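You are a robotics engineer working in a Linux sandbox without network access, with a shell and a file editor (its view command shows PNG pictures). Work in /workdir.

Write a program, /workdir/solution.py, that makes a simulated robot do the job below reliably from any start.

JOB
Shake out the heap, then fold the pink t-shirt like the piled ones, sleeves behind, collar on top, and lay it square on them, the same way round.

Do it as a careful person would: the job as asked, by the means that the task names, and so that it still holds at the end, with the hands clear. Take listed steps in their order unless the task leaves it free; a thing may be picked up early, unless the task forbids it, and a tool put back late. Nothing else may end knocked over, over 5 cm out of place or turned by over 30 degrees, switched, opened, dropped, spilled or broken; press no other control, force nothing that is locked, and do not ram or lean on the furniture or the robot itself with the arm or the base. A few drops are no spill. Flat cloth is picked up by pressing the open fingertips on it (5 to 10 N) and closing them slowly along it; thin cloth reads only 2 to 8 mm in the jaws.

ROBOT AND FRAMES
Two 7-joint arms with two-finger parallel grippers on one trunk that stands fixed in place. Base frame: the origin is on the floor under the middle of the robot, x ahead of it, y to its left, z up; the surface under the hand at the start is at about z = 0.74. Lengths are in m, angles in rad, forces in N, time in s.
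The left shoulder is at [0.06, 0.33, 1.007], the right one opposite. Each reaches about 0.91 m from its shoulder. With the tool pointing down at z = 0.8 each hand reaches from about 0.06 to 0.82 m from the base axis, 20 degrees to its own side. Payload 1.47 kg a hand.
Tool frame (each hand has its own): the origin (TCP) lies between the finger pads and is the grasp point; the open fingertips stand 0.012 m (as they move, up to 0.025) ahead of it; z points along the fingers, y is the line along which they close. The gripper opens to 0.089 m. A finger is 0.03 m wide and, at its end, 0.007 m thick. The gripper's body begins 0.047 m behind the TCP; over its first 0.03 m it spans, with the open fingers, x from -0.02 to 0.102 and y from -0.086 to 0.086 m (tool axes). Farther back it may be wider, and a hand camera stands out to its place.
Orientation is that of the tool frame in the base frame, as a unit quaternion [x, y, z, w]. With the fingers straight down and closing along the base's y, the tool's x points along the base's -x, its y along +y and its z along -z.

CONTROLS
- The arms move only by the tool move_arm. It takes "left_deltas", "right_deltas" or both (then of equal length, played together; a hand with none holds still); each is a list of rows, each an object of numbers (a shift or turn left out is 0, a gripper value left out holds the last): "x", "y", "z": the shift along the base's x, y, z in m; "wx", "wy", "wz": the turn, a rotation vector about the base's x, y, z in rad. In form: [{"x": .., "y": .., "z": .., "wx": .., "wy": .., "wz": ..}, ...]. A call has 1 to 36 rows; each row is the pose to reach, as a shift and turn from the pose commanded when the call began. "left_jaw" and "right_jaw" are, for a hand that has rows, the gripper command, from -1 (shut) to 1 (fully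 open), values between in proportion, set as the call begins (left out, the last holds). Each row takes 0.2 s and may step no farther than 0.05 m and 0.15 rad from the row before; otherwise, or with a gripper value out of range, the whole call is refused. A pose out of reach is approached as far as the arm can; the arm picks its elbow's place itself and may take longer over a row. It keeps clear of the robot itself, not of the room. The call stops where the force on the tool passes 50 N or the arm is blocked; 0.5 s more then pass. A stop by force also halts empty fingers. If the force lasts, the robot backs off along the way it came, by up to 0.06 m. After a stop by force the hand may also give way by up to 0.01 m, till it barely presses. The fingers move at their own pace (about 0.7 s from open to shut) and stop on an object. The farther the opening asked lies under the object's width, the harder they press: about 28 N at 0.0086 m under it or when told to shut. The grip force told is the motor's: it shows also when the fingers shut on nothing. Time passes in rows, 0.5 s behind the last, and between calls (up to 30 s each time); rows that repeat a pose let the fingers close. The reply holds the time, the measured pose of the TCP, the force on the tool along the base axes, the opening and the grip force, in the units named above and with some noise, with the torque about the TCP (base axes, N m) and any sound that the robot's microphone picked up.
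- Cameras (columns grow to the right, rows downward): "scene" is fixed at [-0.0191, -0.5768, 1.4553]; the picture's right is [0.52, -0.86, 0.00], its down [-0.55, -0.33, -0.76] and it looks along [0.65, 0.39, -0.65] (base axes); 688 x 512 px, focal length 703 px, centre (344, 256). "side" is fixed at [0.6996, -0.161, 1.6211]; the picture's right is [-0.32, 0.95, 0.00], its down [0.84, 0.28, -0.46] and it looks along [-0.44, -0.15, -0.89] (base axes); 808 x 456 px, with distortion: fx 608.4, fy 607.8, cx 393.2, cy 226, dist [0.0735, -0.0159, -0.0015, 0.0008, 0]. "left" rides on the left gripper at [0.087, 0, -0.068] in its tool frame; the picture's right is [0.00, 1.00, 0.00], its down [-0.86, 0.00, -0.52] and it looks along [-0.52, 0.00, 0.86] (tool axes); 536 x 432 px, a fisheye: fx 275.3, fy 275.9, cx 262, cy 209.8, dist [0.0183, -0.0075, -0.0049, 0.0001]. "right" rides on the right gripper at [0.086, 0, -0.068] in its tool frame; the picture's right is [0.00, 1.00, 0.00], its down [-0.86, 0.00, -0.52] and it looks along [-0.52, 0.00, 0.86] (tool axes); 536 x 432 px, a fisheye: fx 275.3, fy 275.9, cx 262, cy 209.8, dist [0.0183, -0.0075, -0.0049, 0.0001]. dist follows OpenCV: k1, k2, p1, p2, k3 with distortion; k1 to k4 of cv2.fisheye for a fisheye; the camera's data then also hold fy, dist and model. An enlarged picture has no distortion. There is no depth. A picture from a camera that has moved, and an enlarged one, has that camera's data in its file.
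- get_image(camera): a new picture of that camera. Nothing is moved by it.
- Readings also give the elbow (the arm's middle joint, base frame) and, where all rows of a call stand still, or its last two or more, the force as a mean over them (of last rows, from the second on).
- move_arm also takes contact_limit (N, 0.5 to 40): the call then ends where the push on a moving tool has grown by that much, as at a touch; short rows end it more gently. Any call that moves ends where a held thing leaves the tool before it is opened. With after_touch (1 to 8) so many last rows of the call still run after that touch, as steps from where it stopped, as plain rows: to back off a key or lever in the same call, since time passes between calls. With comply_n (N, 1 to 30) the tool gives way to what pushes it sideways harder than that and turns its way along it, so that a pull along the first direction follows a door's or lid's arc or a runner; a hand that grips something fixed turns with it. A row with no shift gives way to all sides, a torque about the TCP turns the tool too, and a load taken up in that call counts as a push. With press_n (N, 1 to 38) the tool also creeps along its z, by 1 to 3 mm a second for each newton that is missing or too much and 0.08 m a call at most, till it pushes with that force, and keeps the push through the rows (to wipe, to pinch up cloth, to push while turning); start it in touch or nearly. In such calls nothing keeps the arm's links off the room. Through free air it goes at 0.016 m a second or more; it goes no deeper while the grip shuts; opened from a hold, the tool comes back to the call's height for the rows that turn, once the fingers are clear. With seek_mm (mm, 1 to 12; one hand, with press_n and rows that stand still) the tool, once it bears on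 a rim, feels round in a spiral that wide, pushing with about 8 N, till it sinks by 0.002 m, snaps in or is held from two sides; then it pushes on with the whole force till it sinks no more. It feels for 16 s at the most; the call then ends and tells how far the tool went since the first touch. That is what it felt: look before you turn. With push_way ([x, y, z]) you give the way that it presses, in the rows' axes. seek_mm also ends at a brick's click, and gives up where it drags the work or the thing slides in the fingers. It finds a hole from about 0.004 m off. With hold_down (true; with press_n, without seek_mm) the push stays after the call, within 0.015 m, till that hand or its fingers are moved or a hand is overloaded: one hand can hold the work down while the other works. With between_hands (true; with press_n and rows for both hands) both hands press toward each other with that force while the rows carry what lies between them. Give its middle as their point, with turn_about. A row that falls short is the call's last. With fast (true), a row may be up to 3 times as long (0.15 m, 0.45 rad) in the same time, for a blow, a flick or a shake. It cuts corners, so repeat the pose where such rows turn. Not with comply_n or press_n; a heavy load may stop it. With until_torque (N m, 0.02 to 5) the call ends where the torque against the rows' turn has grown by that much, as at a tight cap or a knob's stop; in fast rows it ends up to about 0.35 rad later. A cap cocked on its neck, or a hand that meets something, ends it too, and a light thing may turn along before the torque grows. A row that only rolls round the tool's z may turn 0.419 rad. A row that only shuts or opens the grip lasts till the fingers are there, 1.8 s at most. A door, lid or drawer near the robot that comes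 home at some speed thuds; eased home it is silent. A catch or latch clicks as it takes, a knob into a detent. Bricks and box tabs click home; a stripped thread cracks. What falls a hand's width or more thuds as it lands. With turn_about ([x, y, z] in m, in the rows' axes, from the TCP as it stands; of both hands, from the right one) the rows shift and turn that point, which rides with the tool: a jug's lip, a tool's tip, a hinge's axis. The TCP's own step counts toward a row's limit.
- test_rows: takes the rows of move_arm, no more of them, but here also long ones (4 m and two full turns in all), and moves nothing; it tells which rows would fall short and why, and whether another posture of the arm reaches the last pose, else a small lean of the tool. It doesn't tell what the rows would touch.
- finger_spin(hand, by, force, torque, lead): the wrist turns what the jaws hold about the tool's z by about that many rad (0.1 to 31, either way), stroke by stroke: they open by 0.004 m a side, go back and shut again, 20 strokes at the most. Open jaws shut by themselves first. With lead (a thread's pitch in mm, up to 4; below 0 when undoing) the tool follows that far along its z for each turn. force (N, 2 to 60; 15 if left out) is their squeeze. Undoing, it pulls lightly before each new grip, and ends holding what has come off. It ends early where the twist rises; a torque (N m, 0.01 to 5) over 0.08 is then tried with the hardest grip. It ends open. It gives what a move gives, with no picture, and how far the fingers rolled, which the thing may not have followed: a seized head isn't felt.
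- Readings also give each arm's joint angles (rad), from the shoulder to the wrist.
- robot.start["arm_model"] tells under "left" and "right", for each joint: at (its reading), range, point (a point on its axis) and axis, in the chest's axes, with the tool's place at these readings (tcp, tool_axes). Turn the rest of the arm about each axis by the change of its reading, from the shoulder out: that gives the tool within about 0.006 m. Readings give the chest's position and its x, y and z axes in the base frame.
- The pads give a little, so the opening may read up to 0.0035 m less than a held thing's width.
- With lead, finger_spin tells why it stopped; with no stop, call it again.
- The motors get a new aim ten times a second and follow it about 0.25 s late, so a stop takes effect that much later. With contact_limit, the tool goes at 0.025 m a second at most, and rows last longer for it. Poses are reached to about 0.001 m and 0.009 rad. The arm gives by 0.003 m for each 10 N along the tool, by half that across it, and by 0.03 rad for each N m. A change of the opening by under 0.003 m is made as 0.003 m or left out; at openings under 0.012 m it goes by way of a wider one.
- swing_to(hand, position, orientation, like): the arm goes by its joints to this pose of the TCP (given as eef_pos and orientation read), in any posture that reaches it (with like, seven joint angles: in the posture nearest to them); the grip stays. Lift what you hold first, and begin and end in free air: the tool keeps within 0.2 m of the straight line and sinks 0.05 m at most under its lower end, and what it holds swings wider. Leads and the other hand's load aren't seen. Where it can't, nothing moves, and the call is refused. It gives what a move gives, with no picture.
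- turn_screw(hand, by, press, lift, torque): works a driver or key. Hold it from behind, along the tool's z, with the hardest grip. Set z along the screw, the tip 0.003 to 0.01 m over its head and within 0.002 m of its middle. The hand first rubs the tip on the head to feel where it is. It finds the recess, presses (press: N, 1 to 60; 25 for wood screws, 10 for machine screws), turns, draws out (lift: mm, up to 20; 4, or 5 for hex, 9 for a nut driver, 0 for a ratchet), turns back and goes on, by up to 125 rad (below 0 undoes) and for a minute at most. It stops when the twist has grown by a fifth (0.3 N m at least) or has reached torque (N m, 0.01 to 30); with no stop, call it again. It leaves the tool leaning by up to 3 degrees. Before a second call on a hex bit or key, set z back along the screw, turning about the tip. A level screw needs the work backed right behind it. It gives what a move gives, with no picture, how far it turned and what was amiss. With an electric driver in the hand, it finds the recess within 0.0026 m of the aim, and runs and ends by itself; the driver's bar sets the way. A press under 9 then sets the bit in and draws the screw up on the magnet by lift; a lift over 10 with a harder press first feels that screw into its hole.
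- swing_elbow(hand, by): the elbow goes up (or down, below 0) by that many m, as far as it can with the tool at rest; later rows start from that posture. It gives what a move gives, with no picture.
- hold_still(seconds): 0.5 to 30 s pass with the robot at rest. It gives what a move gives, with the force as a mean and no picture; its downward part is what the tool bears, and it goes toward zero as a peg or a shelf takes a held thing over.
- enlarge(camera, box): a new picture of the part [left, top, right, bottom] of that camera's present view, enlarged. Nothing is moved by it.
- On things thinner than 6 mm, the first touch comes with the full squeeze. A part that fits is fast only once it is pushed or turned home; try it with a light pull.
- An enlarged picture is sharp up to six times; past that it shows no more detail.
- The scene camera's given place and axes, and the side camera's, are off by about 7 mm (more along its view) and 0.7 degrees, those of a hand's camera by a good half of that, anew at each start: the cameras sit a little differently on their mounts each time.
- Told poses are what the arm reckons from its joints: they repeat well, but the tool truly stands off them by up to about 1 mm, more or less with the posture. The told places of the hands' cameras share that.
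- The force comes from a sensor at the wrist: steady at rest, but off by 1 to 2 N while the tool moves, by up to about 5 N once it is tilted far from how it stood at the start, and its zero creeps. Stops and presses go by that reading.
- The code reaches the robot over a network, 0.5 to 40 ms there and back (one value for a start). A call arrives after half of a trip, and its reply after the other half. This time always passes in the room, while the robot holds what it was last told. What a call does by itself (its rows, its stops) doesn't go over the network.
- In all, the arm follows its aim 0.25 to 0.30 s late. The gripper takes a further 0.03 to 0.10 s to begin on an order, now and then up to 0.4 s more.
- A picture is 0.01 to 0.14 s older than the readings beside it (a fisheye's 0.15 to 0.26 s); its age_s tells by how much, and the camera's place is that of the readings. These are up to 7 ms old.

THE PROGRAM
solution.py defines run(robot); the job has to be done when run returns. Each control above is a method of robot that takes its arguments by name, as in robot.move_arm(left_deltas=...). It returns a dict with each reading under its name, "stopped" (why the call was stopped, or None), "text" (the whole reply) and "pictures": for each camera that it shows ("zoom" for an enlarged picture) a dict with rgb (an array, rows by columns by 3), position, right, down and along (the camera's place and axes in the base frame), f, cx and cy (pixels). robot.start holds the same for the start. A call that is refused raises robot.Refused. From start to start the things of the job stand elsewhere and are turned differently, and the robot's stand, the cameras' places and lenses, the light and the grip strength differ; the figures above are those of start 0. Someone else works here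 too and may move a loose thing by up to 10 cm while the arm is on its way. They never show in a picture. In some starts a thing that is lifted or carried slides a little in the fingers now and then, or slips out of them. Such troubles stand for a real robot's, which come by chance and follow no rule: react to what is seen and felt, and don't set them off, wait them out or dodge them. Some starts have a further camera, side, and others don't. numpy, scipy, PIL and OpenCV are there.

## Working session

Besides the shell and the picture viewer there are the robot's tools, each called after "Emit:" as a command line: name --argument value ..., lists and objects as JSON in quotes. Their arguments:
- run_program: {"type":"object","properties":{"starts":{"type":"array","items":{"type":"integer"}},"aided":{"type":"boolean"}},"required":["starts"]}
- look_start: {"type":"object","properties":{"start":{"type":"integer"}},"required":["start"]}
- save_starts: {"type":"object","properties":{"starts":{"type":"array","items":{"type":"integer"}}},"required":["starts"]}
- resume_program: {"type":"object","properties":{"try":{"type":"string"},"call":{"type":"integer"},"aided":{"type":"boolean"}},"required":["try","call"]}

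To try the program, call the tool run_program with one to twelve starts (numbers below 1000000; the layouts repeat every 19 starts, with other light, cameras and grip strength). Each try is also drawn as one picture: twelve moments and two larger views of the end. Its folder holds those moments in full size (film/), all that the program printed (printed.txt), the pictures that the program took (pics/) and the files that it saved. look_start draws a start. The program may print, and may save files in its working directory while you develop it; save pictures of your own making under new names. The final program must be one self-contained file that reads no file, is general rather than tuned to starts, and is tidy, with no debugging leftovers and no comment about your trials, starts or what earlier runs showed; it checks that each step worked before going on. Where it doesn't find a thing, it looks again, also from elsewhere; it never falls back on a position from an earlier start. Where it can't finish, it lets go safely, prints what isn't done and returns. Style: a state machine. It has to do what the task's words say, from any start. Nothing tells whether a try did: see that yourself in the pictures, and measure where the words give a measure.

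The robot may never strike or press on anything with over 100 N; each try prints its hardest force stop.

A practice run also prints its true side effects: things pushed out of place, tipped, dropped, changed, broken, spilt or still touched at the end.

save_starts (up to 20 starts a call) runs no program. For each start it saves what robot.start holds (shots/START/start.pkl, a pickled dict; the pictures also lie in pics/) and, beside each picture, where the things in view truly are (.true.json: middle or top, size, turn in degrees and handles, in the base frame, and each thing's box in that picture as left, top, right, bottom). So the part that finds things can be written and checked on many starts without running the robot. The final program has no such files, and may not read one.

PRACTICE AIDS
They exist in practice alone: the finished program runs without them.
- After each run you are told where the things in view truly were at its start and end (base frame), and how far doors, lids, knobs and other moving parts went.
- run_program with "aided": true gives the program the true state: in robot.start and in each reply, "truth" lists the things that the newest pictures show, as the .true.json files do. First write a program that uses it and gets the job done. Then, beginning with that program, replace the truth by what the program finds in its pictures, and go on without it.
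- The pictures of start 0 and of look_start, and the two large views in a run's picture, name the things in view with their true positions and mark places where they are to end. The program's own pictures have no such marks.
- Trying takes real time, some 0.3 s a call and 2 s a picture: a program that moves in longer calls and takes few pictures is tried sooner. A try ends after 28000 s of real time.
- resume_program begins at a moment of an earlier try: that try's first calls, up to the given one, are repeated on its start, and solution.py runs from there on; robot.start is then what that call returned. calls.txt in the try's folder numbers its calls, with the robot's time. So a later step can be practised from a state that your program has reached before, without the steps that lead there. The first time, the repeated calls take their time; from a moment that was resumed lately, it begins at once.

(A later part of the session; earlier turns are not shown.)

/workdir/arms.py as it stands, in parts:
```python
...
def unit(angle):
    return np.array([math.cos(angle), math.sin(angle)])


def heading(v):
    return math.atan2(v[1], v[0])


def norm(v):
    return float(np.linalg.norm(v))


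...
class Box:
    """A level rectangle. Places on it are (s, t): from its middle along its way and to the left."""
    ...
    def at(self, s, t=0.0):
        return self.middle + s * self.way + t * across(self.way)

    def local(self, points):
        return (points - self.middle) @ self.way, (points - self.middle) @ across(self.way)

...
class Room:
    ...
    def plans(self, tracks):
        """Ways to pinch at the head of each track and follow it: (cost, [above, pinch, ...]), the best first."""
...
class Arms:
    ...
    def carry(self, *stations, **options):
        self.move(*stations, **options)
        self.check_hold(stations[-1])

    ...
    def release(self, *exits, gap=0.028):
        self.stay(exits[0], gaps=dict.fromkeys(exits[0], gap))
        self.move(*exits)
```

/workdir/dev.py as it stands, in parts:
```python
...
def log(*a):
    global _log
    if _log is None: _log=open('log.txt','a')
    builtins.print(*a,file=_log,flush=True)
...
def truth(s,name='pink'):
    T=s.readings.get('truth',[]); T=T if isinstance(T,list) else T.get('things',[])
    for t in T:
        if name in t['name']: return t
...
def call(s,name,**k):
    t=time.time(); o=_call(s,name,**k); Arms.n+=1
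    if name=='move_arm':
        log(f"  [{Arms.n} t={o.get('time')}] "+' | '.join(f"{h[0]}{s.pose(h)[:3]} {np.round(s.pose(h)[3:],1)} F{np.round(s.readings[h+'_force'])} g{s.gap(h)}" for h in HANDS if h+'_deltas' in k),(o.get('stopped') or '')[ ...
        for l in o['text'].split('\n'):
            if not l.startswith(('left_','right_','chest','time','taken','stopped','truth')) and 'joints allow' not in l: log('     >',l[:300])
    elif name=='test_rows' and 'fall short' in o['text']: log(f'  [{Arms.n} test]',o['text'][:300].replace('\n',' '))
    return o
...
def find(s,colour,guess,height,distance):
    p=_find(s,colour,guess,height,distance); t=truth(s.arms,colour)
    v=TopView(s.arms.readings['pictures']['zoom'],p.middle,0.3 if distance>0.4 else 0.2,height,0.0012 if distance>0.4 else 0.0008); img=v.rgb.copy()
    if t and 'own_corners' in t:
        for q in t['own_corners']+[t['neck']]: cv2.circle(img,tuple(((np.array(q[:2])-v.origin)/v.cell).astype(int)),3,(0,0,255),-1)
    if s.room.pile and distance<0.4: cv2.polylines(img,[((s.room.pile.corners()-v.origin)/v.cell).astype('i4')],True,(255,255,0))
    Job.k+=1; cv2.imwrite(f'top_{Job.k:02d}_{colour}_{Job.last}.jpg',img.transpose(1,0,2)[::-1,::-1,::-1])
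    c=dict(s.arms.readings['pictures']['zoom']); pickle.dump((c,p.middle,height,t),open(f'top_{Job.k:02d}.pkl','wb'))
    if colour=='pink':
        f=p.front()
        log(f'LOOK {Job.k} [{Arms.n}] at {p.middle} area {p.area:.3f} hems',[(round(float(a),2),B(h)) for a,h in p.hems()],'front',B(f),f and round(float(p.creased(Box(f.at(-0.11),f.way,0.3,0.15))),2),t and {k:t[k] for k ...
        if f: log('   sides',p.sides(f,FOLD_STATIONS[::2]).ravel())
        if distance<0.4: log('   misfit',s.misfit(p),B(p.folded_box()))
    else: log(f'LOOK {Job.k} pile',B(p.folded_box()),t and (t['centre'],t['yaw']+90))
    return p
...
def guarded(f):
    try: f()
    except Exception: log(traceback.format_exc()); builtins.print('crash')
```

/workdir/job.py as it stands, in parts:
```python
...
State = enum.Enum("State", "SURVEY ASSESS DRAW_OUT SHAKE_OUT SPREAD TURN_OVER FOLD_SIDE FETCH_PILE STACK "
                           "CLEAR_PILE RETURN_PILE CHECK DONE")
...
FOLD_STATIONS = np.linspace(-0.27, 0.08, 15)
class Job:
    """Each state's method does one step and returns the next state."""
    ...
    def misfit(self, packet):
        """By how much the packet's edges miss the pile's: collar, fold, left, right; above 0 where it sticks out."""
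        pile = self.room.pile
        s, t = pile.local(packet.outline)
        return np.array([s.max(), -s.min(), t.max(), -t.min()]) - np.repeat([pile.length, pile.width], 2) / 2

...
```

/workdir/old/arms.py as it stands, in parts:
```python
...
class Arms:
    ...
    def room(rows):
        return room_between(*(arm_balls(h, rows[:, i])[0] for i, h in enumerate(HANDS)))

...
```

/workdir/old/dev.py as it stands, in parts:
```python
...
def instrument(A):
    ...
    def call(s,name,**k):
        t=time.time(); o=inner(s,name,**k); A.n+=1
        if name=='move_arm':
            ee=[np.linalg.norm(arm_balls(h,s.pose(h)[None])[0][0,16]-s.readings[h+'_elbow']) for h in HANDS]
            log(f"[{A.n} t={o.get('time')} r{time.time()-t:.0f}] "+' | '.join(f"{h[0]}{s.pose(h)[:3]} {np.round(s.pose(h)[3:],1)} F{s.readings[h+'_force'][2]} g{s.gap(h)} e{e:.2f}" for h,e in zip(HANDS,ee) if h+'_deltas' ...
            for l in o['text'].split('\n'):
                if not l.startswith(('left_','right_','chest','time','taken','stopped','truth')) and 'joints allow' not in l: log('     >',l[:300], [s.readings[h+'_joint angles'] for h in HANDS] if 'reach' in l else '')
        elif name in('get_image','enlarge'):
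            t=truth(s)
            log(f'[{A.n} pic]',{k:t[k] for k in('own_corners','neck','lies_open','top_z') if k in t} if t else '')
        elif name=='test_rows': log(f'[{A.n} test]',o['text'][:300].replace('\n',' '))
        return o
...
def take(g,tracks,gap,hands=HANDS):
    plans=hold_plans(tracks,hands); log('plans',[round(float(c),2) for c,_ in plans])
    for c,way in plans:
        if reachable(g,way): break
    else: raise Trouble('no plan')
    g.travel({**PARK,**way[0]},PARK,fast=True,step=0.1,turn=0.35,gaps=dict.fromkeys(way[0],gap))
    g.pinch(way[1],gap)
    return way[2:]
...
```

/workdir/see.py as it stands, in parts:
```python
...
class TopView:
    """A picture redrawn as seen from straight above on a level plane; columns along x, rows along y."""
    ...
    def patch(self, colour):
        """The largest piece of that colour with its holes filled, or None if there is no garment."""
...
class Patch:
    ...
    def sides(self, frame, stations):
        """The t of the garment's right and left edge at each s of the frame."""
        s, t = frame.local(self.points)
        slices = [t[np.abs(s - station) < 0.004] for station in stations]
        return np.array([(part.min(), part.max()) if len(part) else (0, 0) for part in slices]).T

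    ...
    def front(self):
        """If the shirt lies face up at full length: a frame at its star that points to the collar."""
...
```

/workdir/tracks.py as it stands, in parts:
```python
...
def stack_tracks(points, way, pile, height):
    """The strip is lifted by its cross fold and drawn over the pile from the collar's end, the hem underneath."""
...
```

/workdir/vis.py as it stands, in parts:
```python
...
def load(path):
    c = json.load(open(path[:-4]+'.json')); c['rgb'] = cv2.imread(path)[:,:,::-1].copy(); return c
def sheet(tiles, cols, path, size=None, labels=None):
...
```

View /workdir/runs/022_start80/film.png

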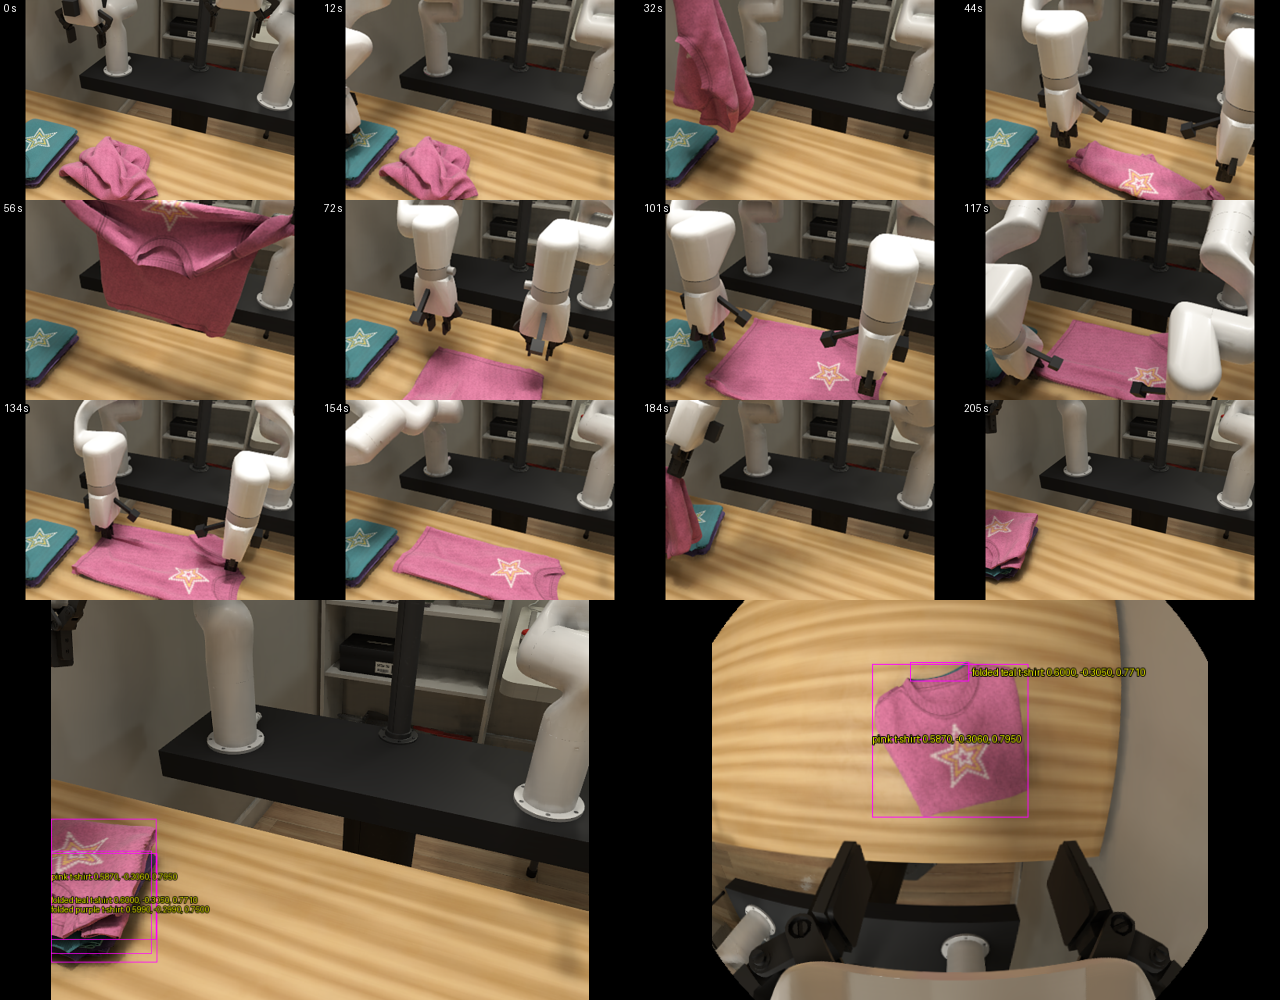

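```bash
cd /workdir && sed -n 84,92p runs/022_start80/calls.txt | cut -c1-150; grep -h "^room\|== stack" runs/022_start{79,80,83,85}/log.txt; ls runs/022_start80/pics | head; python - <<'E'
import pickle
for s in (3,4,7,9):
    d=pickle.load(open(f'/workdir/shots/{s}/start.pkl','rb'))
    print(s,{k:v['position'] for k,v in d['pictures'].items()})
E
grep -A12 "== stack" runs/022_start83/log.txt | cut -c1-200
```

```text
84 162.1 s enlarge
85 164.3 s move_arm
86 164.3 s enlarge
87 166.5 s move_arm
88 166.5 s enlarge
89 168.6 s move_arm
90 168.6 s test_rows
91 169.9 s move_arm
92 172.0 s move_arm
room [ 0.187 -0.888  0.376  0.041]
== stack [100] t=185.3
room [ 0.337 -0.638  0.622  0.04 ]
== stack [86] t=164.3
room [ 0.283 -0.596  0.676  0.04 ]
== stack [99] t=193.9
room [ 0.28  -0.581  0.685  0.04 ]
== stack [99] t=185.1
000_left.json
000_left.png
000_right.json
000_right.png
000_scene.json
000_scene.png
000_side.json
000_side.png
002_right.json
002_right.png
3 {'scene': array([ 0.7169, -0.4035,  1.4954]), 'right': array([ 0.3116, -0.4643,  1.1493]), 'left': array([ 0.3673, -0.0887,  1.0695]), 'side': array([ 0.1281, -0.1517,  1.5776])}
4 {'scene': array([0.8771, 0.4017, 1.3307]), 'right': array([ 0.2729, -0.1534,  1.1717]), 'left': array([0.3473, 0.162 , 1.0923]), 'side': array([ 0.6988, -0.1062,  1.5835])}
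7 {'scene': array([0.8809, 0.2179, 1.39  ]), 'right': array([ 0.3632, -0.117 ,  1.0782]), 'left': array([0.342 , 0.1736, 1.087 ]), 'side': array([0.2331, 0.0043, 1.5798])}
9 {'scene': array([ 0.7705, -0.3913,  1.3438]), 'right': array([ 0.2777, -0.1485,  1.1488]), 'left': array([0.2802, 0.1377, 1.1668]), 'side': array([ 0.2169, -0.0262,  1.571 ])}
== stack [99] t=193.9
  [100 t=196.2] l[0.36 0.4  1.05] [-0.  0.  0.] F[0. 0. 1.] g0.0248 | r[0.462 0.166 1.18 ] [0.4 0.1 0. ] F[-0. -0. -0.] g0.0888 
LOOK 11 [101] at [0.51  0.166] area 0.080 hems [] front (0.501,0.079,-93,0.000x0.000) 0.0 {'lies_open': 0.53, 'top_z': 0.769}
   sides [-0.089 -0.089 -0.09  -0.089 -0.088 -0.088 -0.089 -0.086  0.097  0.097  0.096  0.097  0.097  0.095  0.097  0.101]
  [102 t=199.8] l[0.589 0.159 0.833] [-0.2 -0.  -0.1] F[0. 1. 1.] g0.0396 | r[0.428 0.166 0.833] [ 0.5  0.  -0.1] F[-1.  0.  0.] g0.0396 
  [104 t=201.1] l[0.59  0.156 0.753] [-0.1  0.  -0.1] F[0. 1. 0.] g0.0396 | r[0.429 0.166 0.754] [ 0.4 -0.  -0.1] F[-0. -0. -0.] g0.0396 
  [105 t=202.7] l[0.589 0.157 0.742] [-0.1  0.  -0.1] F[-1.  2. 10.] g0.0399 | r[0.434 0.169 0.746] [ 0.4 -0.  -0.1] F[-2. -2.  9.] g0.0399 
  [106 t=208.2] l[0.59  0.156 0.743] [-0.1  0.  -0.1] F[ 1.  1. 10.] g0.0076 | r[0.436 0.169 0.747] [ 0.4 -0.  -0.1] F[-1.  0. 10.] g0.004 
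  [107 t=210.6] l[0.589 0.16  1.022] [-0.2 -0.2 -0.1] F[ 1.  0. -1.] g0.0069 | r[0.428 0.163 1.022] [ 0.1  0.3 -0.1] F[-0.  0. -1.] g0.0036 
  [108 t=215.3] l[ 0.601 -0.129  1.028] [ 0.1 -0.2  1.5] F[0. 0. 0.] g0.0063 | r[ 0.594 -0.288  1.028] [-0.   0.2  1.5] F[-0.  0. -0.] g0.0036 
  [109 t=219.4] l[ 0.352 -0.118  0.799] [ 0.5 -0.3  1.5] F[1. 1. 1.] g0.0059 | r[ 0.347 -0.279  0.798] [0.2 0.  1.5] F[ 0. -0.  0.] g0.0036 
  [110 t=220.3] l[ 0.352 -0.118  0.799] [ 0.5 -0.3  1.5] F[ 1.  1. -0.] g0.0248 | r[ 0.347 -0.279  0.798] [0.2 0.  1.5] F[-0.  0.  0.] g0.0257 
  [111 t=221.5] l[ 0.333 -0.118  0.88 ] [ 0.4 -0.3  1.5] F[0. 1. 1.] g0.0248 | r[ 0.326 -0.278  0.881] [0.3 0.1 1.5] F[-0. -0.  0.] g0.0257 
```

```bash
cd /workdir
cat > exp.py <<'E'
from dev import *
import re
def pop():
    q=json.load(open('/workdir/queue.json')); json.dump(q[1:],open('/workdir/queue.json','w')); return q[0]
def restore(robot,run,call):
    d=f'/workdir/runs/{run}'; j=Job(robot); j.shaken=True; j.visits[State.DRAW_OUT]=1
    for l in open(d+'/log.txt'):
        m=re.search(r'\[(\d+)[\] ]',l)
        if m and not l.startswith('room') and int(m.group(1))>call: break
        if l.startswith('room'):
            r=j.room; r.near,r.right,r.left,r.pile_height=map(float,l[6:-2].split())
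        m=re.match(r'LOOK (\d+) pile \((.*?),(.*?),(.*?),(.*?)x(.*?)\)',l)
        if m:
            x,y,a,L,W=map(float,m.groups()[1:]); j.room.pile=Box((x,y),unit(math.radians(a)),L+0.01,W+0.008); j.home=j.home or j.room.pile
        m=re.match(r'LOOK (\d+) \[',l)
        if m: k=int(m.group(1))
    c,mid,h,t=pickle.load(open(f'{d}/top_{k:02d}.pkl','rb')); v=TopView(c,mid,0.42,h); j.cloth=v.patch(v.pink); j.expected=j.cloth.middle
    j.fetched=norm(j.home.middle-j.room.pile.middle)>0.02
    return j
def snap(j,*cams):
    for c in cams: j.arms.call('get_image',camera=c)
def report(j):
    p=j.find("pink",j.room.pile.middle,j.room.pile_height+0.018,0.34); t=truth(j.arms); pile=j.room.pile
    r,l=p.sides(pile,[-0.09,-0.045,0,0.045,0.075])
    print('misfit',j.misfit(p),'L',l,'R',r,'w',l-r)
    if t: print('own',np.array(pile.local(np.array(t['own_corners']+[t['neck']])[:,:2])).T.ravel(),'corn',np.array(pile.local(np.array(t['corners'])[:,:2])).T.ravel(),t['top_z'])
def stack(self,inset=0.012,gap=0.04,force=9,pull=0,toe=0,look=(),shift=0.012,**k):
    cloth, pile = self.cloth, self.room.pile
    frame = cloth.front()
    right, left = cloth.sides(frame, FOLD_STATIONS)
    slope, offset = np.polyfit(FOLD_STATIONS, (right + left) / 2, 1)
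    frame = Box(frame.at(0, offset), unit(heading(frame.way) + slope), 0, 0)
    fold = frame.local(cloth.outline)[0].max() - pile.length + END_BULGE
    (right,), (left,) = cloth.sides(frame, [fold])
    half = (left - right) / 2 - inset
    points = np.array([frame.at(fold, half), frame.at(fold, -half)])
    tracks=np.array(stack_tracks(points, frame.way, Box(pile.at(shift),pile.way,pile.length,pile.width), self.room.pile_height))
    out=(tracks[0,:,:2]-tracks[1,:,:2]); out/=np.linalg.norm(out,axis=1,keepdims=True)
    for tr,sg in zip(tracks,(1,-1)):
        tr[1:,:2]+=sg*out[1:]*pull/2
        tr[1:,3:5]-=sg*out[1:]*toe
    way = self.arms.take(self.room.plans(list(tracks)), gap, force=force)
    self.arms.carry(*way[:2], step=0.035)
    snap(self,*look)
    self.arms.carry(*way[2:4], step=0.03, turn=0.1, rest=3)
    snap(self,*look)
    self.arms.carry(*way[4:-2], step=0.025)
    self.arms.release(*way[-2:], gap=0.025)
E
cat > solution.py <<'E'
import sys
sys.path.insert(0,'/workdir')
from exp import *
def run(robot):
    def f():
        k=pop(); print(k); j=restore(robot,'022_start80',88); stack(j,**k); report(j)
    guarded(f)
E
echo '[{"look":["scene","side","left"]},{"inset":0.033,"look":["scene","side"]}]' > queue.json
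```

```text
(no output)
```

Emit:
resume_program --try "022_start80" --call 88 --aided true

```text
start 80: the program ran to its end; ended at 195 s after 18 calls; force stops 0; side effects: tee pile was pushed out of place; picture: runs/023_start80/film.png
truly, at the start (base frame, m): pink t-shirt middle [0.593, -0.066, 0.766], its own corners (two of the hem, then the upper outer ends) [[0.607, -0.079, 0.741], [0.598, -0.013, 0.741], [0.592, 0.029, 0.745], [0.625, -0.16, 0.741]], the middle of its top edge [0.638, 0.04, 0.741], 24% lying open; folded teal t-shirt middle [0.61, -0.306, 0.771], turned -89.0 degrees; folded purple t-shirt middle [0.617, -0.305, 0.75], turned -90.0 degrees
truly, at the end (base frame, m): pink t-shirt middle [0.514, -0.328, 0.793], its own corners (two of the hem, then the upper outer ends) [[0.592, -0.218, 0.789], [0.643, -0.405, 0.782], [0.553, -0.332, 0.787], [0.57, -0.286, 0.791]], the middle of its top edge [0.611, -0.289, 0.788], 31% lying open; folded teal t-shirt middle [0.515, -0.329, 0.771], turned -72.0 degrees; folded purple t-shirt middle [0.521, -0.324, 0.75], turned -73.0 degrees
{'look': ['scene', 'side', 'left']}
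misfit [-0.001 -0.003  0.026  0.021] L [0.089 0.099 0.111 0.119 0.116] R [-0.092 -0.098 -0.105 -0.113 -0.112] w [0.181 0.197 0.217 0.232 0.228]
own [ 0.109  0.082  0.096 -0.111  0.035 -0.013  0.066  0.025  0.103  0.009] corn [-0.105  0.085 -0.104 -0.085  0.09  -0.117  0.1    0.112] 0.826
```

Emit:
resume_program --try "022_start80" --call 88 --aided true

```text
start 80: the program ran to its end; ended at 198 s after 16 calls; force stops 0; side effects: tee pile was pushed out of place; picture: runs/024_start80/film.png
truly, at the start (base frame, m): pink t-shirt middle [0.593, -0.066, 0.766], its own corners (two of the hem, then the upper outer ends) [[0.607, -0.079, 0.741], [0.598, -0.013, 0.741], [0.592, 0.029, 0.745], [0.625, -0.16, 0.741]], the middle of its top edge [0.638, 0.04, 0.741], 24% lying open; folded teal t-shirt middle [0.61, -0.306, 0.771], turned -89.0 degrees; folded purple t-shirt middle [0.617, -0.305, 0.75], turned -90.0 degrees
truly, at the end (base frame, m): pink t-shirt middle [0.512, -0.327, 0.793], its own corners (two of the hem, then the upper outer ends) [[0.585, -0.213, 0.789], [0.637, -0.372, 0.8], [0.571, -0.32, 0.788], [0.563, -0.304, 0.796]], the middle of its top edge [0.61, -0.289, 0.788], 30% lying open; folded teal t-shirt middle [0.515, -0.329, 0.771], turned -72.0 degrees; folded purple t-shirt middle [0.521, -0.324, 0.75], turned -73.0 degrees
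{'inset': 0.033, 'look': ['scene', 'side']}
misfit [-0.002 -0.001  0.027  0.01 ] L [0.091 0.097 0.109 0.12  0.118] R [-0.091 -0.096 -0.1   -0.102 -0.103] w [0.182 0.194 0.209 0.222 0.221]
own [ 0.104  0.089  0.101 -0.078  0.056 -0.008  0.053  0.01   0.103  0.009] corn [-0.104  0.092 -0.104 -0.085  0.099 -0.092  0.097  0.108] 0.818
```

```bash
cd /workdir; ls runs/023_start80/pics runs/024_start80/pics | grep png; cat runs/023_start80/log.txt runs/024_start80/log.txt| cut -c1-170; python -c "
import cv2,glob
from vis import sheet
F=sorted(glob.glob('runs/023_start80/pics/*_s*.png'))[-4:]+sorted(glob.glob('runs/024_start80/pics/*_s*.png'))[-4:]
sheet([cv2.imread(f)[:,:,::-1] for f in F],4,'v/a.jpg',(480,340),[f[5:8]+f[-14:] for f in F])
"
```

```text
110_zoom.png
118_scene.png
119_side.png
120_left.png
122_scene.png
123_side.png
124_left.png
130_zoom.png
111_zoom.png
119_scene.png
120_side.png
122_scene.png
123_side.png
129_zoom.png
  [1 t=169.0] l[0.446 0.046 0.833] [0.4 0.  0. ] F[-0.  0. -1.] g0.0403 | r[0.605 0.048 0.83 ] [-0.1  0.   0. ] F[ 0.  0. -2.] g0.04 
  [3 t=170.4] l[0.448 0.047 0.753] [0.4 0.  0. ] F[ 0.  0. -1.] g0.0403 | r[0.607 0.052 0.755] [-0.1  0.   0. ] F[ 0.  0. -0.] g0.04 
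  [4 t=172.4] l[0.453 0.045 0.746] [0.4 0.  0. ] F[-1.  1. 10.] g0.0376 | r[0.607 0.052 0.743] [-0.1  0.   0. ] F[-1. -1.  8.] g0.0403 
  [5 t=178.0] l[0.454 0.046 0.747] [0.4 0.  0. ] F[-0.  2. 11.] g0.0036 | r[0.607 0.053 0.743] [-0.1  0.   0. ] F[-0. -1.  9.] g0.0065 
  [6 t=180.3] l[0.445 0.048 1.019] [ 0.3 -0.1  0. ] F[ 1.  0. -0.] g0.0032 | r[0.604 0.049 1.016] [-0.   0.3  0. ] F[-1.  1. -0.] g0.0056 
  [10 t=184.9] l[ 0.632 -0.207  1.025] [ 0.3 -0.5 -1.2] F[ 0.  1. -1.] g0.0032 | r[ 0.684 -0.357  1.026] [ 0.1  0.  -1.2] F[-0.  1. -1.] g0.0052 
  [14 t=188.7] l[ 0.4   -0.286  0.799] [ 0.4 -0.1 -1.2] F[0. 0. 0.] g0.0032 | r[ 0.452 -0.437  0.798] [ 0.2  0.3 -1.2] F[-2.  1.  0.] g0.0052 
  [15 t=189.8] l[ 0.4   -0.286  0.798] [ 0.4 -0.1 -1.2] F[ 0.  0. -0.] g0.0252 | r[ 0.452 -0.437  0.798] [ 0.2  0.3 -1.2] F[-2.  1.  0.] g0.0252 
  [16 t=191.5] l[ 0.383 -0.293  0.879] [ 0.4 -0.  -1.2] F[-0.  0. -1.] g0.0252 | r[ 0.434 -0.443  0.88 ] [ 0.2  0.3 -1.2] F[-2.  1.  0.] g0.0252 
  [17 t=194.8] l[0.36  0.4   1.051] [0. 0. 0.] F[ 0.  0. -0.] g0.0252 | r[ 0.466 -0.332  1.079] [ 0.2 -0.  -0. ] F[-0.  0. -0.] g0.0887 
LOOK 1 [18] at [ 0.517 -0.329] area 0.044 hems [] front None None {'lies_open': 0.31, 'top_z': 0.826}
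   misfit [-0.001 -0.003  0.026  0.021] (0.516,-0.327,108,0.233x0.221)
  [1 t=168.9] l[0.467 0.046 0.833] [0.7 0.  0. ] F[-0.  0. -0.] g0.0403 | r[0.586 0.049 0.833] [-0.2  0.1  0. ] F[0. 1. 0.] g0.04 
  [3 t=170.8] l[0.468 0.048 0.753] [0.6 0.  0. ] F[0. 0. 0.] g0.0403 | r[0.584 0.052 0.753] [-0.2  0.   0. ] F[ 0.  0. -0.] g0.04 
  [4 t=172.9] l[0.473 0.045 0.751] [0.6 0.  0. ] F[-2.  1.  9.] g0.0376 | r[0.583 0.052 0.745] [-0.2  0.   0. ] F[-0. -1.  8.] g0.0403 
  [5 t=178.4] l[0.475 0.045 0.752] [0.6 0.  0. ] F[-1. -0. 10.] g0.0049 | r[0.583 0.053 0.746] [-0.2  0.   0. ] F[1. 1. 8.] g0.0059 
  [6 t=181.5] l[0.466 0.05  1.019] [ 0.3 -0.2  0. ] F[ 0.  0. -0.] g0.0049 | r[0.583 0.047 1.017] [-0.2  0.4  0. ] F[-2.  2.  0.] g0.0043 
  [9 t=186.1] l[ 0.639 -0.227  1.025] [ 0.5 -0.5 -1.2] F[-0.  0. -0.] g0.0043 | r[ 0.677 -0.338  1.025] [ 0.   0.2 -1.2] F[-1.  1. -0.] g0.0043 
  [12 t=190.4] l[ 0.407 -0.307  0.798] [ 0.5 -0.2 -1.2] F[0. 0. 2.] g0.0043 | r[ 0.445 -0.417  0.798] [ 0.2  0.6 -1.2] F[-2.  2.  1.] g0.004 
  [13 t=192.1] l[ 0.407 -0.307  0.798] [ 0.5 -0.2 -1.2] F[-0.  0. -0.] g0.0252 | r[ 0.445 -0.417  0.798] [ 0.2  0.6 -1.2] F[-3.  2.  0.] g0.0252 
  [14 t=194.0] l[ 0.39  -0.313  0.88 ] [ 0.5 -0.2 -1.2] F[ 0.  1. -0.] g0.0252 | r[ 0.427 -0.424  0.88 ] [ 0.2  0.6 -1.2] F[-3.  1.  0.] g0.0252 
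  [15 t=197.6] l[0.359 0.399 1.051] [ 0. -0. -0.] F[-0.  0. -1.] g0.0252 | r[ 0.466 -0.332  1.08 ] [ 0.3 -0.  -0. ] F[ 0.  1. -0.] g0.0887 
LOOK 1 [16] at [ 0.516 -0.327] area 0.043 hems [] front None None {'lies_open': 0.3, 'top_z': 0.818}
   misfit [-0.002 -0.001  0.027  0.01 ] (0.514,-0.320,106,0.223x0.222)
```

View /workdir/v/a.jpg

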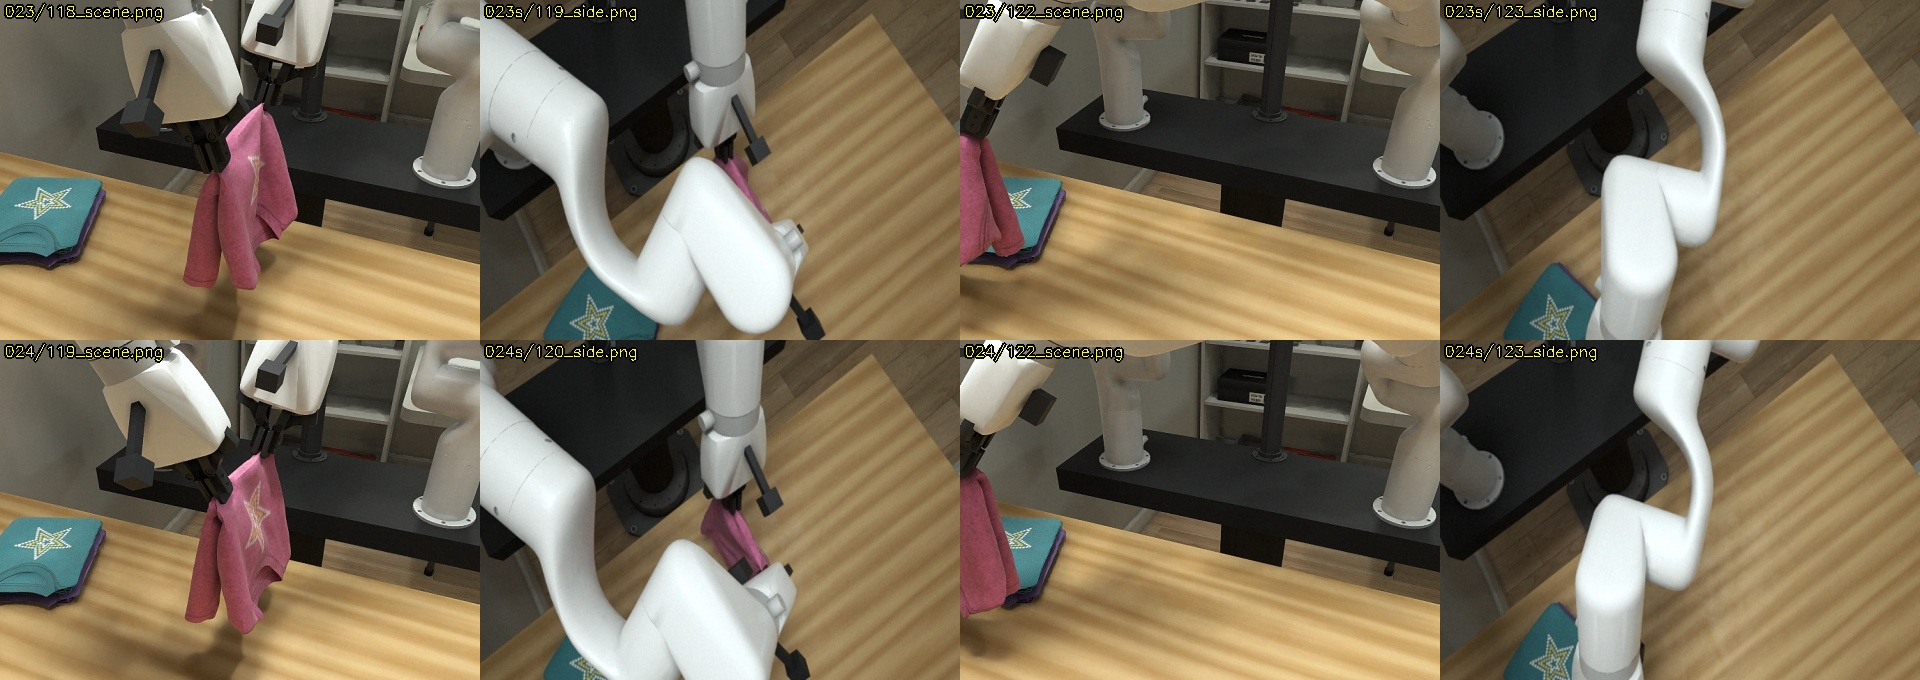

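```bash
cd /workdir && python - <<'E'
s=open('exp.py').read()
s=s.replace("def report(j):\n    p=j.find(\"pink\",j.room.pile.middle,j.room.pile_height+0.018,0.34); t=truth(j.arms); pile=j.room.pile",
"def report(j):\n    j.room.pile,j.room.pile_height=j.target\n    p=j.find(\"pink\",j.room.pile.middle,j.room.pile_height+0.018,0.34); t=truth(j.arms); pile=j.room.pile")
s=s.replace("shift=0.012,**k):","shift=0.012,table=False,**k):")
s=s.replace("    tracks=np.array(stack_tracks(points, frame.way, Box(pile.at(shift),pile.way,pile.length,pile.width), self.room.pile_height))",
"""    height=self.room.pile_height
    if table: pile,height=Box(frame.at(fold+0.1),frame.way,pile.length,pile.width),0
    self.target=pile,height
    tracks=np.array(stack_tracks(points, frame.way, Box(pile.at(shift),pile.way,pile.length,pile.width), height))""")
s=s.replace("""        tr[1:,3:5]-=sg*out[1:]*toe
""","""        tr[1:,3:5]-=sg*out[1:]*toe
        if not table: continue
""")
s=s.replace("""    way = self.arms.take(self.room.plans(list(tracks)), gap, force=force)
""","""    plans=self.room.plans(list(tracks))
    if k.get('rel'):
        pinch=plans[0][1][1]
        for tr in tracks:
            pose=min(pinch.values(),key=lambda p:norm(p[:2]-tr[0,:2])); tr[1:,3:5]+=pose[3:5]
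        plans=self.room.plans(list(tracks))
    way = self.arms.take(plans, gap, force=force)
""")
open('exp.py','w').write(s)
E
echo '[{"table":1,"inset":0.02,"toe":0.5,"rel":1,"look":["scene"]},{"table":1,"inset":0.02,"pull":-0.03,"rel":1,"look":["scene"]},{"table":1,"inset":0.02,"pull":0.015,"rel":1,"look":["scene"]}]' > queue.json
```

```text
(no output)
```

Emit:
resume_program --try "022_start80" --call 88 --aided true

```text
start 80: the program ran to its end; ended at 195 s after 14 calls; force stops 0; side effects: tee pile was pushed out of place; picture: runs/025_start80/film.png
truly, at the start (base frame, m): pink t-shirt middle [0.593, -0.066, 0.766], its own corners (two of the hem, then the upper outer ends) [[0.607, -0.079, 0.741], [0.598, -0.013, 0.741], [0.592, 0.029, 0.745], [0.625, -0.16, 0.741]], the middle of its top edge [0.638, 0.04, 0.741], 24% lying open; folded teal t-shirt middle [0.61, -0.306, 0.771], turned -89.0 degrees; folded purple t-shirt middle [0.617, -0.305, 0.75], turned -90.0 degrees
truly, at the end (base frame, m): pink t-shirt middle [0.524, 0.143, 0.755], its own corners (two of the hem, then the upper outer ends) [[0.467, 0.237, 0.751], [0.606, 0.222, 0.741], [0.535, 0.195, 0.745], [0.517, 0.196, 0.749]], the middle of its top edge [0.518, 0.246, 0.742], 29% lying open
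{'table': 1, 'inset': 0.02, 'toe': 0.5, 'rel': 1, 'look': ['scene']}
misfit [-0.005  0.     0.015  0.022] L [0.089 0.094 0.103 0.107 0.106] R [-0.091 -0.098 -0.108 -0.115 -0.114] w [0.18  0.192 0.212 0.222 0.221]
own [ 0.09   0.055  0.072 -0.084  0.046 -0.012  0.048  0.006  0.098  0.004] corn [ 0.091  0.098 -0.101  0.091 -0.103 -0.086  0.083 -0.111] 0.777
```

Emit:
resume_program --try "022_start80" --call 88 --aided true

```text
start 80: the program ran to its end; ended at 194 s after 14 calls; force stops 0; side effects: tee pile was pushed out of place; picture: runs/026_start80/film.png
truly, at the start (base frame, m): pink t-shirt middle [0.593, -0.066, 0.766], its own corners (two of the hem, then the upper outer ends) [[0.607, -0.079, 0.741], [0.598, -0.013, 0.741], [0.592, 0.029, 0.745], [0.625, -0.16, 0.741]], the middle of its top edge [0.638, 0.04, 0.741], 24% lying open; folded teal t-shirt middle [0.61, -0.306, 0.771], turned -89.0 degrees; folded purple t-shirt middle [0.617, -0.305, 0.75], turned -90.0 degrees
truly, at the end (base frame, m): pink t-shirt middle [0.525, 0.142, 0.756], its own corners (two of the hem, then the upper outer ends) [[0.465, 0.238, 0.745], [0.62, 0.218, 0.747], [0.531, 0.192, 0.75], [0.527, 0.198, 0.76]], the middle of its top edge [0.511, 0.243, 0.742], 27% lying open
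{'table': 1, 'inset': 0.02, 'pull': -0.03, 'rel': 1, 'look': ['scene']}
misfit [-0.01   0.     0.015  0.024] L [0.077 0.088 0.1   0.107 0.108] R [-0.077 -0.091 -0.105 -0.117 -0.114] w [0.155 0.179 0.206 0.224 0.222]
own [ 0.091  0.057  0.067 -0.098  0.044 -0.008  0.05  -0.004  0.095  0.011] corn [ 0.085  0.106 -0.1    0.082 -0.104 -0.074  0.073 -0.117] 0.781
```

Emit:
resume_program --try "022_start80" --call 88 --aided true

```text
start 80: the program ran to its end; ended at 195 s after 14 calls; force stops 0; side effects: tee pile was pushed out of place; picture: runs/027_start80/film.png
truly, at the start (base frame, m): pink t-shirt middle [0.593, -0.066, 0.766], its own corners (two of the hem, then the upper outer ends) [[0.607, -0.079, 0.741], [0.598, -0.013, 0.741], [0.592, 0.029, 0.745], [0.625, -0.16, 0.741]], the middle of its top edge [0.638, 0.04, 0.741], 24% lying open; folded teal t-shirt middle [0.61, -0.306, 0.771], turned -89.0 degrees; folded purple t-shirt middle [0.617, -0.305, 0.75], turned -90.0 degrees
truly, at the end (base frame, m): pink t-shirt middle [0.521, 0.144, 0.753], its own corners (two of the hem, then the upper outer ends) [[0.429, 0.241, 0.754], [0.627, 0.232, 0.754], [0.54, 0.186, 0.745], [0.516, 0.198, 0.749]], the middle of its top edge [0.517, 0.247, 0.742], 31% lying open
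{'table': 1, 'inset': 0.02, 'pull': 0.015, 'rel': 1, 'look': ['scene']}
misfit [-0.005 -0.002  0.028  0.02 ] L [0.097 0.105 0.11  0.118 0.121] R [-0.094 -0.103 -0.105 -0.111 -0.113] w [0.191 0.207 0.215 0.228 0.234]
own [ 0.095  0.093  0.081 -0.105  0.037 -0.017  0.05   0.007  0.099  0.005] corn [ 0.085  0.126 -0.102  0.099 -0.105 -0.086  0.083 -0.108] 0.778
```

```bash
cd /workdir; grep -h "\[[5678] " runs/02[567]_start80/log.txt| cut -c1-170; python -c "
import cv2,glob
from vis import sheet
F=[sorted(glob.glob(f'runs/0{r}_start80/pics/*_scene.png'))[-1] for r in (25,26,27)]
I=[cv2.imread(f)[100:450,200:550,::-1] for f in F]+[cv2.imread(glob.glob(f'runs/0{r}_start80/top*jpg')[0])[:,:,::-1] for r in (25,26,27)]
sheet(I,3,'v/a.jpg',(420,420))
"
```

```text
  [5 t=180.5] l[0.597 0.048 0.745] [-0.2 -0.   0. ] F[ 1.  1. 10.] g0.0049 | r[0.461 0.048 0.748] [0.4 0.  0. ] F[-1. -1.  9.] g0.0072 
  [6 t=183.0] l[0.595 0.052 0.978] [-0.3 -0.3  0. ] F[-1.  1. -0.] g0.004 | r[0.453 0.045 0.978] [0.8 0.  0. ] F[-1. -0. -1.] g0.0065 
  [8 t=185.9] l[0.592 0.298 0.985] [-0.4 -0.2  0. ] F[-0.  0. -1.] g0.0036 | r[0.449 0.296 0.985] [0.7 0.5 0. ] F[-3.  1. -0.] g0.0052 
  [5 t=179.4] l[0.598 0.049 0.746] [-0.2 -0.   0. ] F[0. 0. 9.] g0.0049 | r[0.461 0.05  0.747] [0.3 0.  0. ] F[-1.  1.  8.] g0.0072 
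  [6 t=181.4] l[0.58  0.051 0.977] [-0.2 -0.   0. ] F[-0.  0. -1.] g0.0043 | r[0.469 0.044 0.978] [0.6 0.1 0. ] F[-1.  0. -1.] g0.0059 
  [8 t=184.3] l[0.577 0.299 0.986] [-0.2 -0.2  0. ] F[-0. -1. -1.] g0.004 | r[0.464 0.297 0.985] [0.5 0.4 0. ] F[-2.  1. -0.] g0.0052 
  [5 t=179.6] l[0.597 0.048 0.746] [-0.2 -0.   0. ] F[-0.  1.  9.] g0.0059 | r[0.461 0.049 0.748] [0.4 0.  0. ] F[-1. -1.  9.] g0.0076 
  [6 t=181.5] l[0.602 0.053 0.976] [-0.2 -0.1  0. ] F[-2.  0. -2.] g0.0043 | r[0.446 0.044 0.978] [0.3 0.1 0. ] F[ 1.  1. -1.] g0.0065 
  [8 t=184.5] l[0.6   0.299 0.986] [-0.1 -0.3  0. ] F[-2.  0. -0.] g0.0043 | r[0.442 0.297 0.985] [0.4 0.4 0. ] F[ 0.  1. -0.] g0.0059 
```

View /workdir/v/a.jpg

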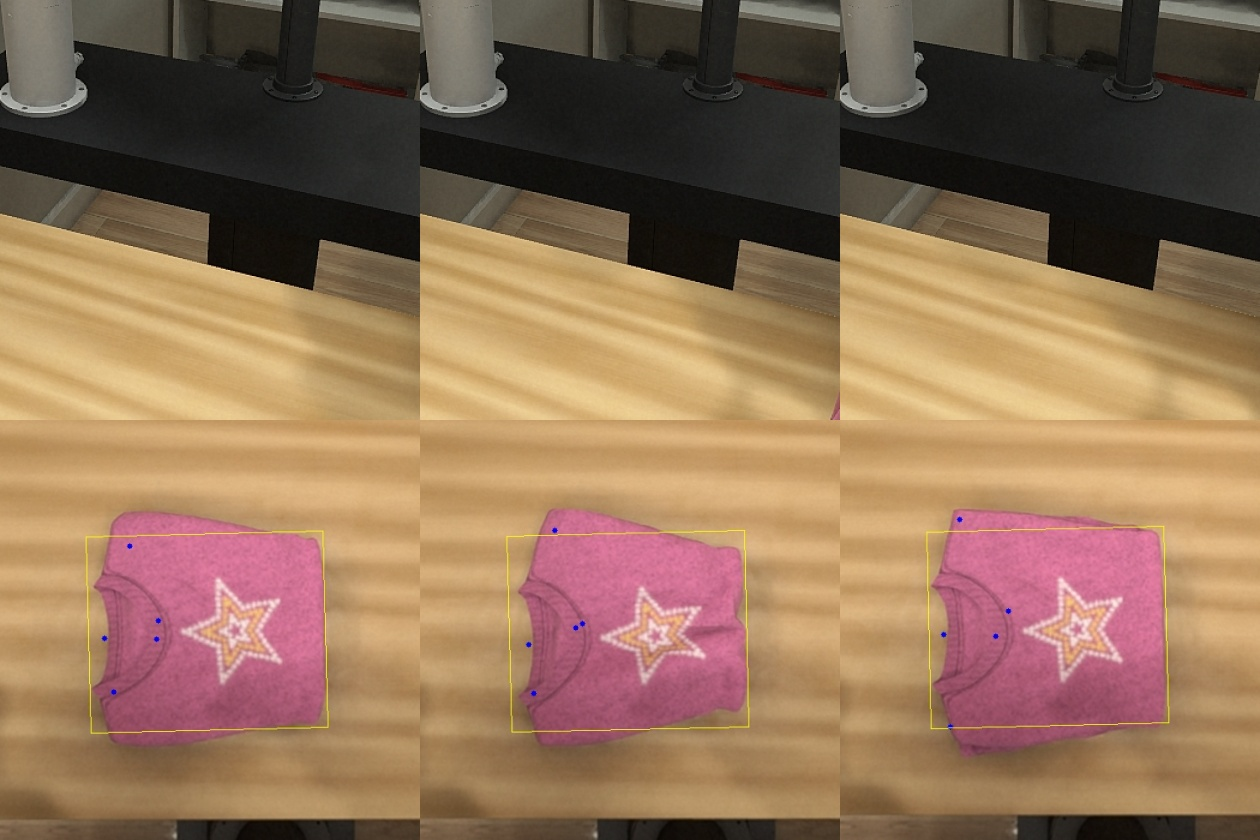

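```bash
cd /workdir && echo '[{"table":1,"inset":0.048,"rel":1},{"table":1,"inset":0.062,"rel":1}]' > queue.json
```

```text
(no output)
```

Emit:
resume_program --try "022_start80" --call 88 --aided true

```text
start 80: the program ran to its end; ended at 199 s after 12 calls; force stops 0; side effects: tee pile was pushed out of place; picture: runs/028_start80/film.png
truly, at the start (base frame, m): pink t-shirt middle [0.593, -0.066, 0.766], its own corners (two of the hem, then the upper outer ends) [[0.607, -0.079, 0.741], [0.598, -0.013, 0.741], [0.592, 0.029, 0.745], [0.625, -0.16, 0.741]], the middle of its top edge [0.638, 0.04, 0.741], 24% lying open; folded teal t-shirt middle [0.61, -0.306, 0.771], turned -89.0 degrees; folded purple t-shirt middle [0.617, -0.305, 0.75], turned -90.0 degrees
truly, at the end (base frame, m): pink t-shirt middle [0.521, 0.14, 0.755], its own corners (two of the hem, then the upper outer ends) [[0.469, 0.202, 0.742], [0.55, 0.211, 0.741], [0.525, 0.175, 0.755], [0.529, 0.194, 0.769]], the middle of its top edge [0.523, 0.242, 0.745], 28% lying open
{'table': 1, 'inset': 0.048, 'rel': 1}
misfit [-0.01  -0.002  0.014  0.012] L [0.089 0.096 0.104 0.107 0.105] R [-0.088 -0.094 -0.099 -0.103 -0.105] w [0.177 0.189 0.203 0.21  0.21 ]
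own [ 0.055  0.054  0.062 -0.027  0.027 -0.002  0.046 -0.006  0.094 -0.001] corn [ 0.088  0.103 -0.104  0.089 -0.099 -0.087  0.081 -0.108] 0.781
```

Emit:
resume_program --try "022_start80" --call 88 --aided true

```text
start 80: the program ran to its end; ended at 198 s after 12 calls; force stops 0; side effects: tee pile was pushed out of place; picture: runs/029_start80/film.png
truly, at the start (base frame, m): pink t-shirt middle [0.593, -0.066, 0.766], its own corners (two of the hem, then the upper outer ends) [[0.607, -0.079, 0.741], [0.598, -0.013, 0.741], [0.592, 0.029, 0.745], [0.625, -0.16, 0.741]], the middle of its top edge [0.638, 0.04, 0.741], 24% lying open; folded teal t-shirt middle [0.61, -0.306, 0.771], turned -89.0 degrees; folded purple t-shirt middle [0.617, -0.305, 0.75], turned -90.0 degrees
truly, at the end (base frame, m): pink t-shirt middle [0.521, 0.141, 0.756], its own corners (two of the hem, then the upper outer ends) [[0.466, 0.236, 0.747], [0.551, 0.23, 0.759], [0.509, 0.172, 0.755], [0.541, 0.188, 0.773]], the middle of its top edge [0.521, 0.239, 0.743], 27% lying open
{'table': 1, 'inset': 0.062, 'rel': 1}
misfit [-0.006 -0.002  0.006  0.006] L [0.091 0.091 0.097 0.1   0.096] R [-0.086 -0.092 -0.095 -0.097 -0.099] w [0.177 0.183 0.192 0.197 0.195]
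own [ 0.089  0.056  0.081 -0.029  0.024  0.015  0.039 -0.018  0.091  0.001] corn [ 0.094  0.087 -0.104  0.088 -0.1   -0.085  0.086 -0.1  ] 0.787
```

```bash
cd /workdir; grep -h "\[[45678] " runs/02[89]_start80/log.txt| cut -c1-170; python -c "
import cv2,glob
from vis import sheet
I=[cv2.imread(glob.glob(f'runs/0{r}_start80/top*jpg')[0])[:,:,::-1] for r in (28,29)]+[cv2.imread(sorted(glob.glob(f'runs/0{r}_start80/film/*'))[-1])[100:500,200:600,::-1] for r in (28,29)]
sheet(I,4,'v/a.jpg',(420,420))
"; ls runs/029_start80/film
```

```text
  [4 t=175.1] l[0.57  0.049 0.745] [-0.1 -0.   0. ] F[-2.  1.  9.] g0.0409 | r[0.488 0.049 0.75 ] [0.5 0.  3.2] F[-2. -0.  8.] g0.0403 
  [5 t=180.6] l[0.571 0.048 0.746] [-0.1 -0.   0. ] F[-0.  0. 10.] g0.0065 | r[0.49  0.049 0.751] [0.5 0.  3.2] F[-1. -0.  9.] g0.0072 
  [6 t=183.3] l[0.567 0.051 0.978] [-0.3 -0.2  0. ] F[-0.  0. -1.] g0.0052 | r[0.481 0.045 0.978] [0.5 0.1 3.2] F[-1.  0. -1.] g0.0065 
  [7 t=186.2] l[0.565 0.299 0.984] [-0.2 -0.2  0. ] F[-0.  0. -1.] g0.0052 | r[0.477 0.298 0.985] [0.7 0.4 3.2] F[-2.  1. -0.] g0.0065 
  [8 t=190.5] l[0.57  0.054 0.759] [-0.2  0.4  0. ] F[-0. -0. -0.] g0.0049 | r[0.483 0.052 0.759] [0.4 0.4 3.2] F[-2.  2.  1.] g0.0065 
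  [4 t=174.4] l[0.555 0.049 0.747] [-0.3 -0.   0. ] F[0. 2. 9.] g0.0409 | r[0.501 0.049 0.75 ] [0.5 0.  3.2] F[-3. -0.  7.] g0.0403 
  [5 t=180.0] l[0.555 0.048 0.748] [-0.3 -0.   0. ] F[ 1. -1.  8.] g0.0049 | r[0.504 0.049 0.751] [0.5 0.  3.2] F[-1.  1.  9.] g0.0068 
  [6 t=182.7] l[0.553 0.05  0.978] [-0.3 -0.1  0. ] F[-0.  0. -0.] g0.0049 | r[0.496 0.045 0.977] [0.6 0.1 3.2] F[-1.  0. -0.] g0.0065 
  [7 t=186.4] l[0.55  0.299 0.985] [-0.3 -0.3  0. ] F[-0.  0. -1.] g0.0043 | r[0.491 0.298 0.985] [0.7 0.4 3.2] F[-2.  1. -0.] g0.0065 
  [8 t=189.9] l[0.556 0.055 0.759] [-0.4  0.3  0. ] F[-1.  0.  1.] g0.0043 | r[0.496 0.053 0.759] [0.4 0.4 3.2] F[-2.  2.  1.] g0.0065 
00_166s.png
01_166s.png
02_180s.png
03_180s.png
04_180s.png
05_180s.png
06_190s.png
07_190s.png
08_190s.png
09_190s.png
10_198s.png
11_198s.png
```

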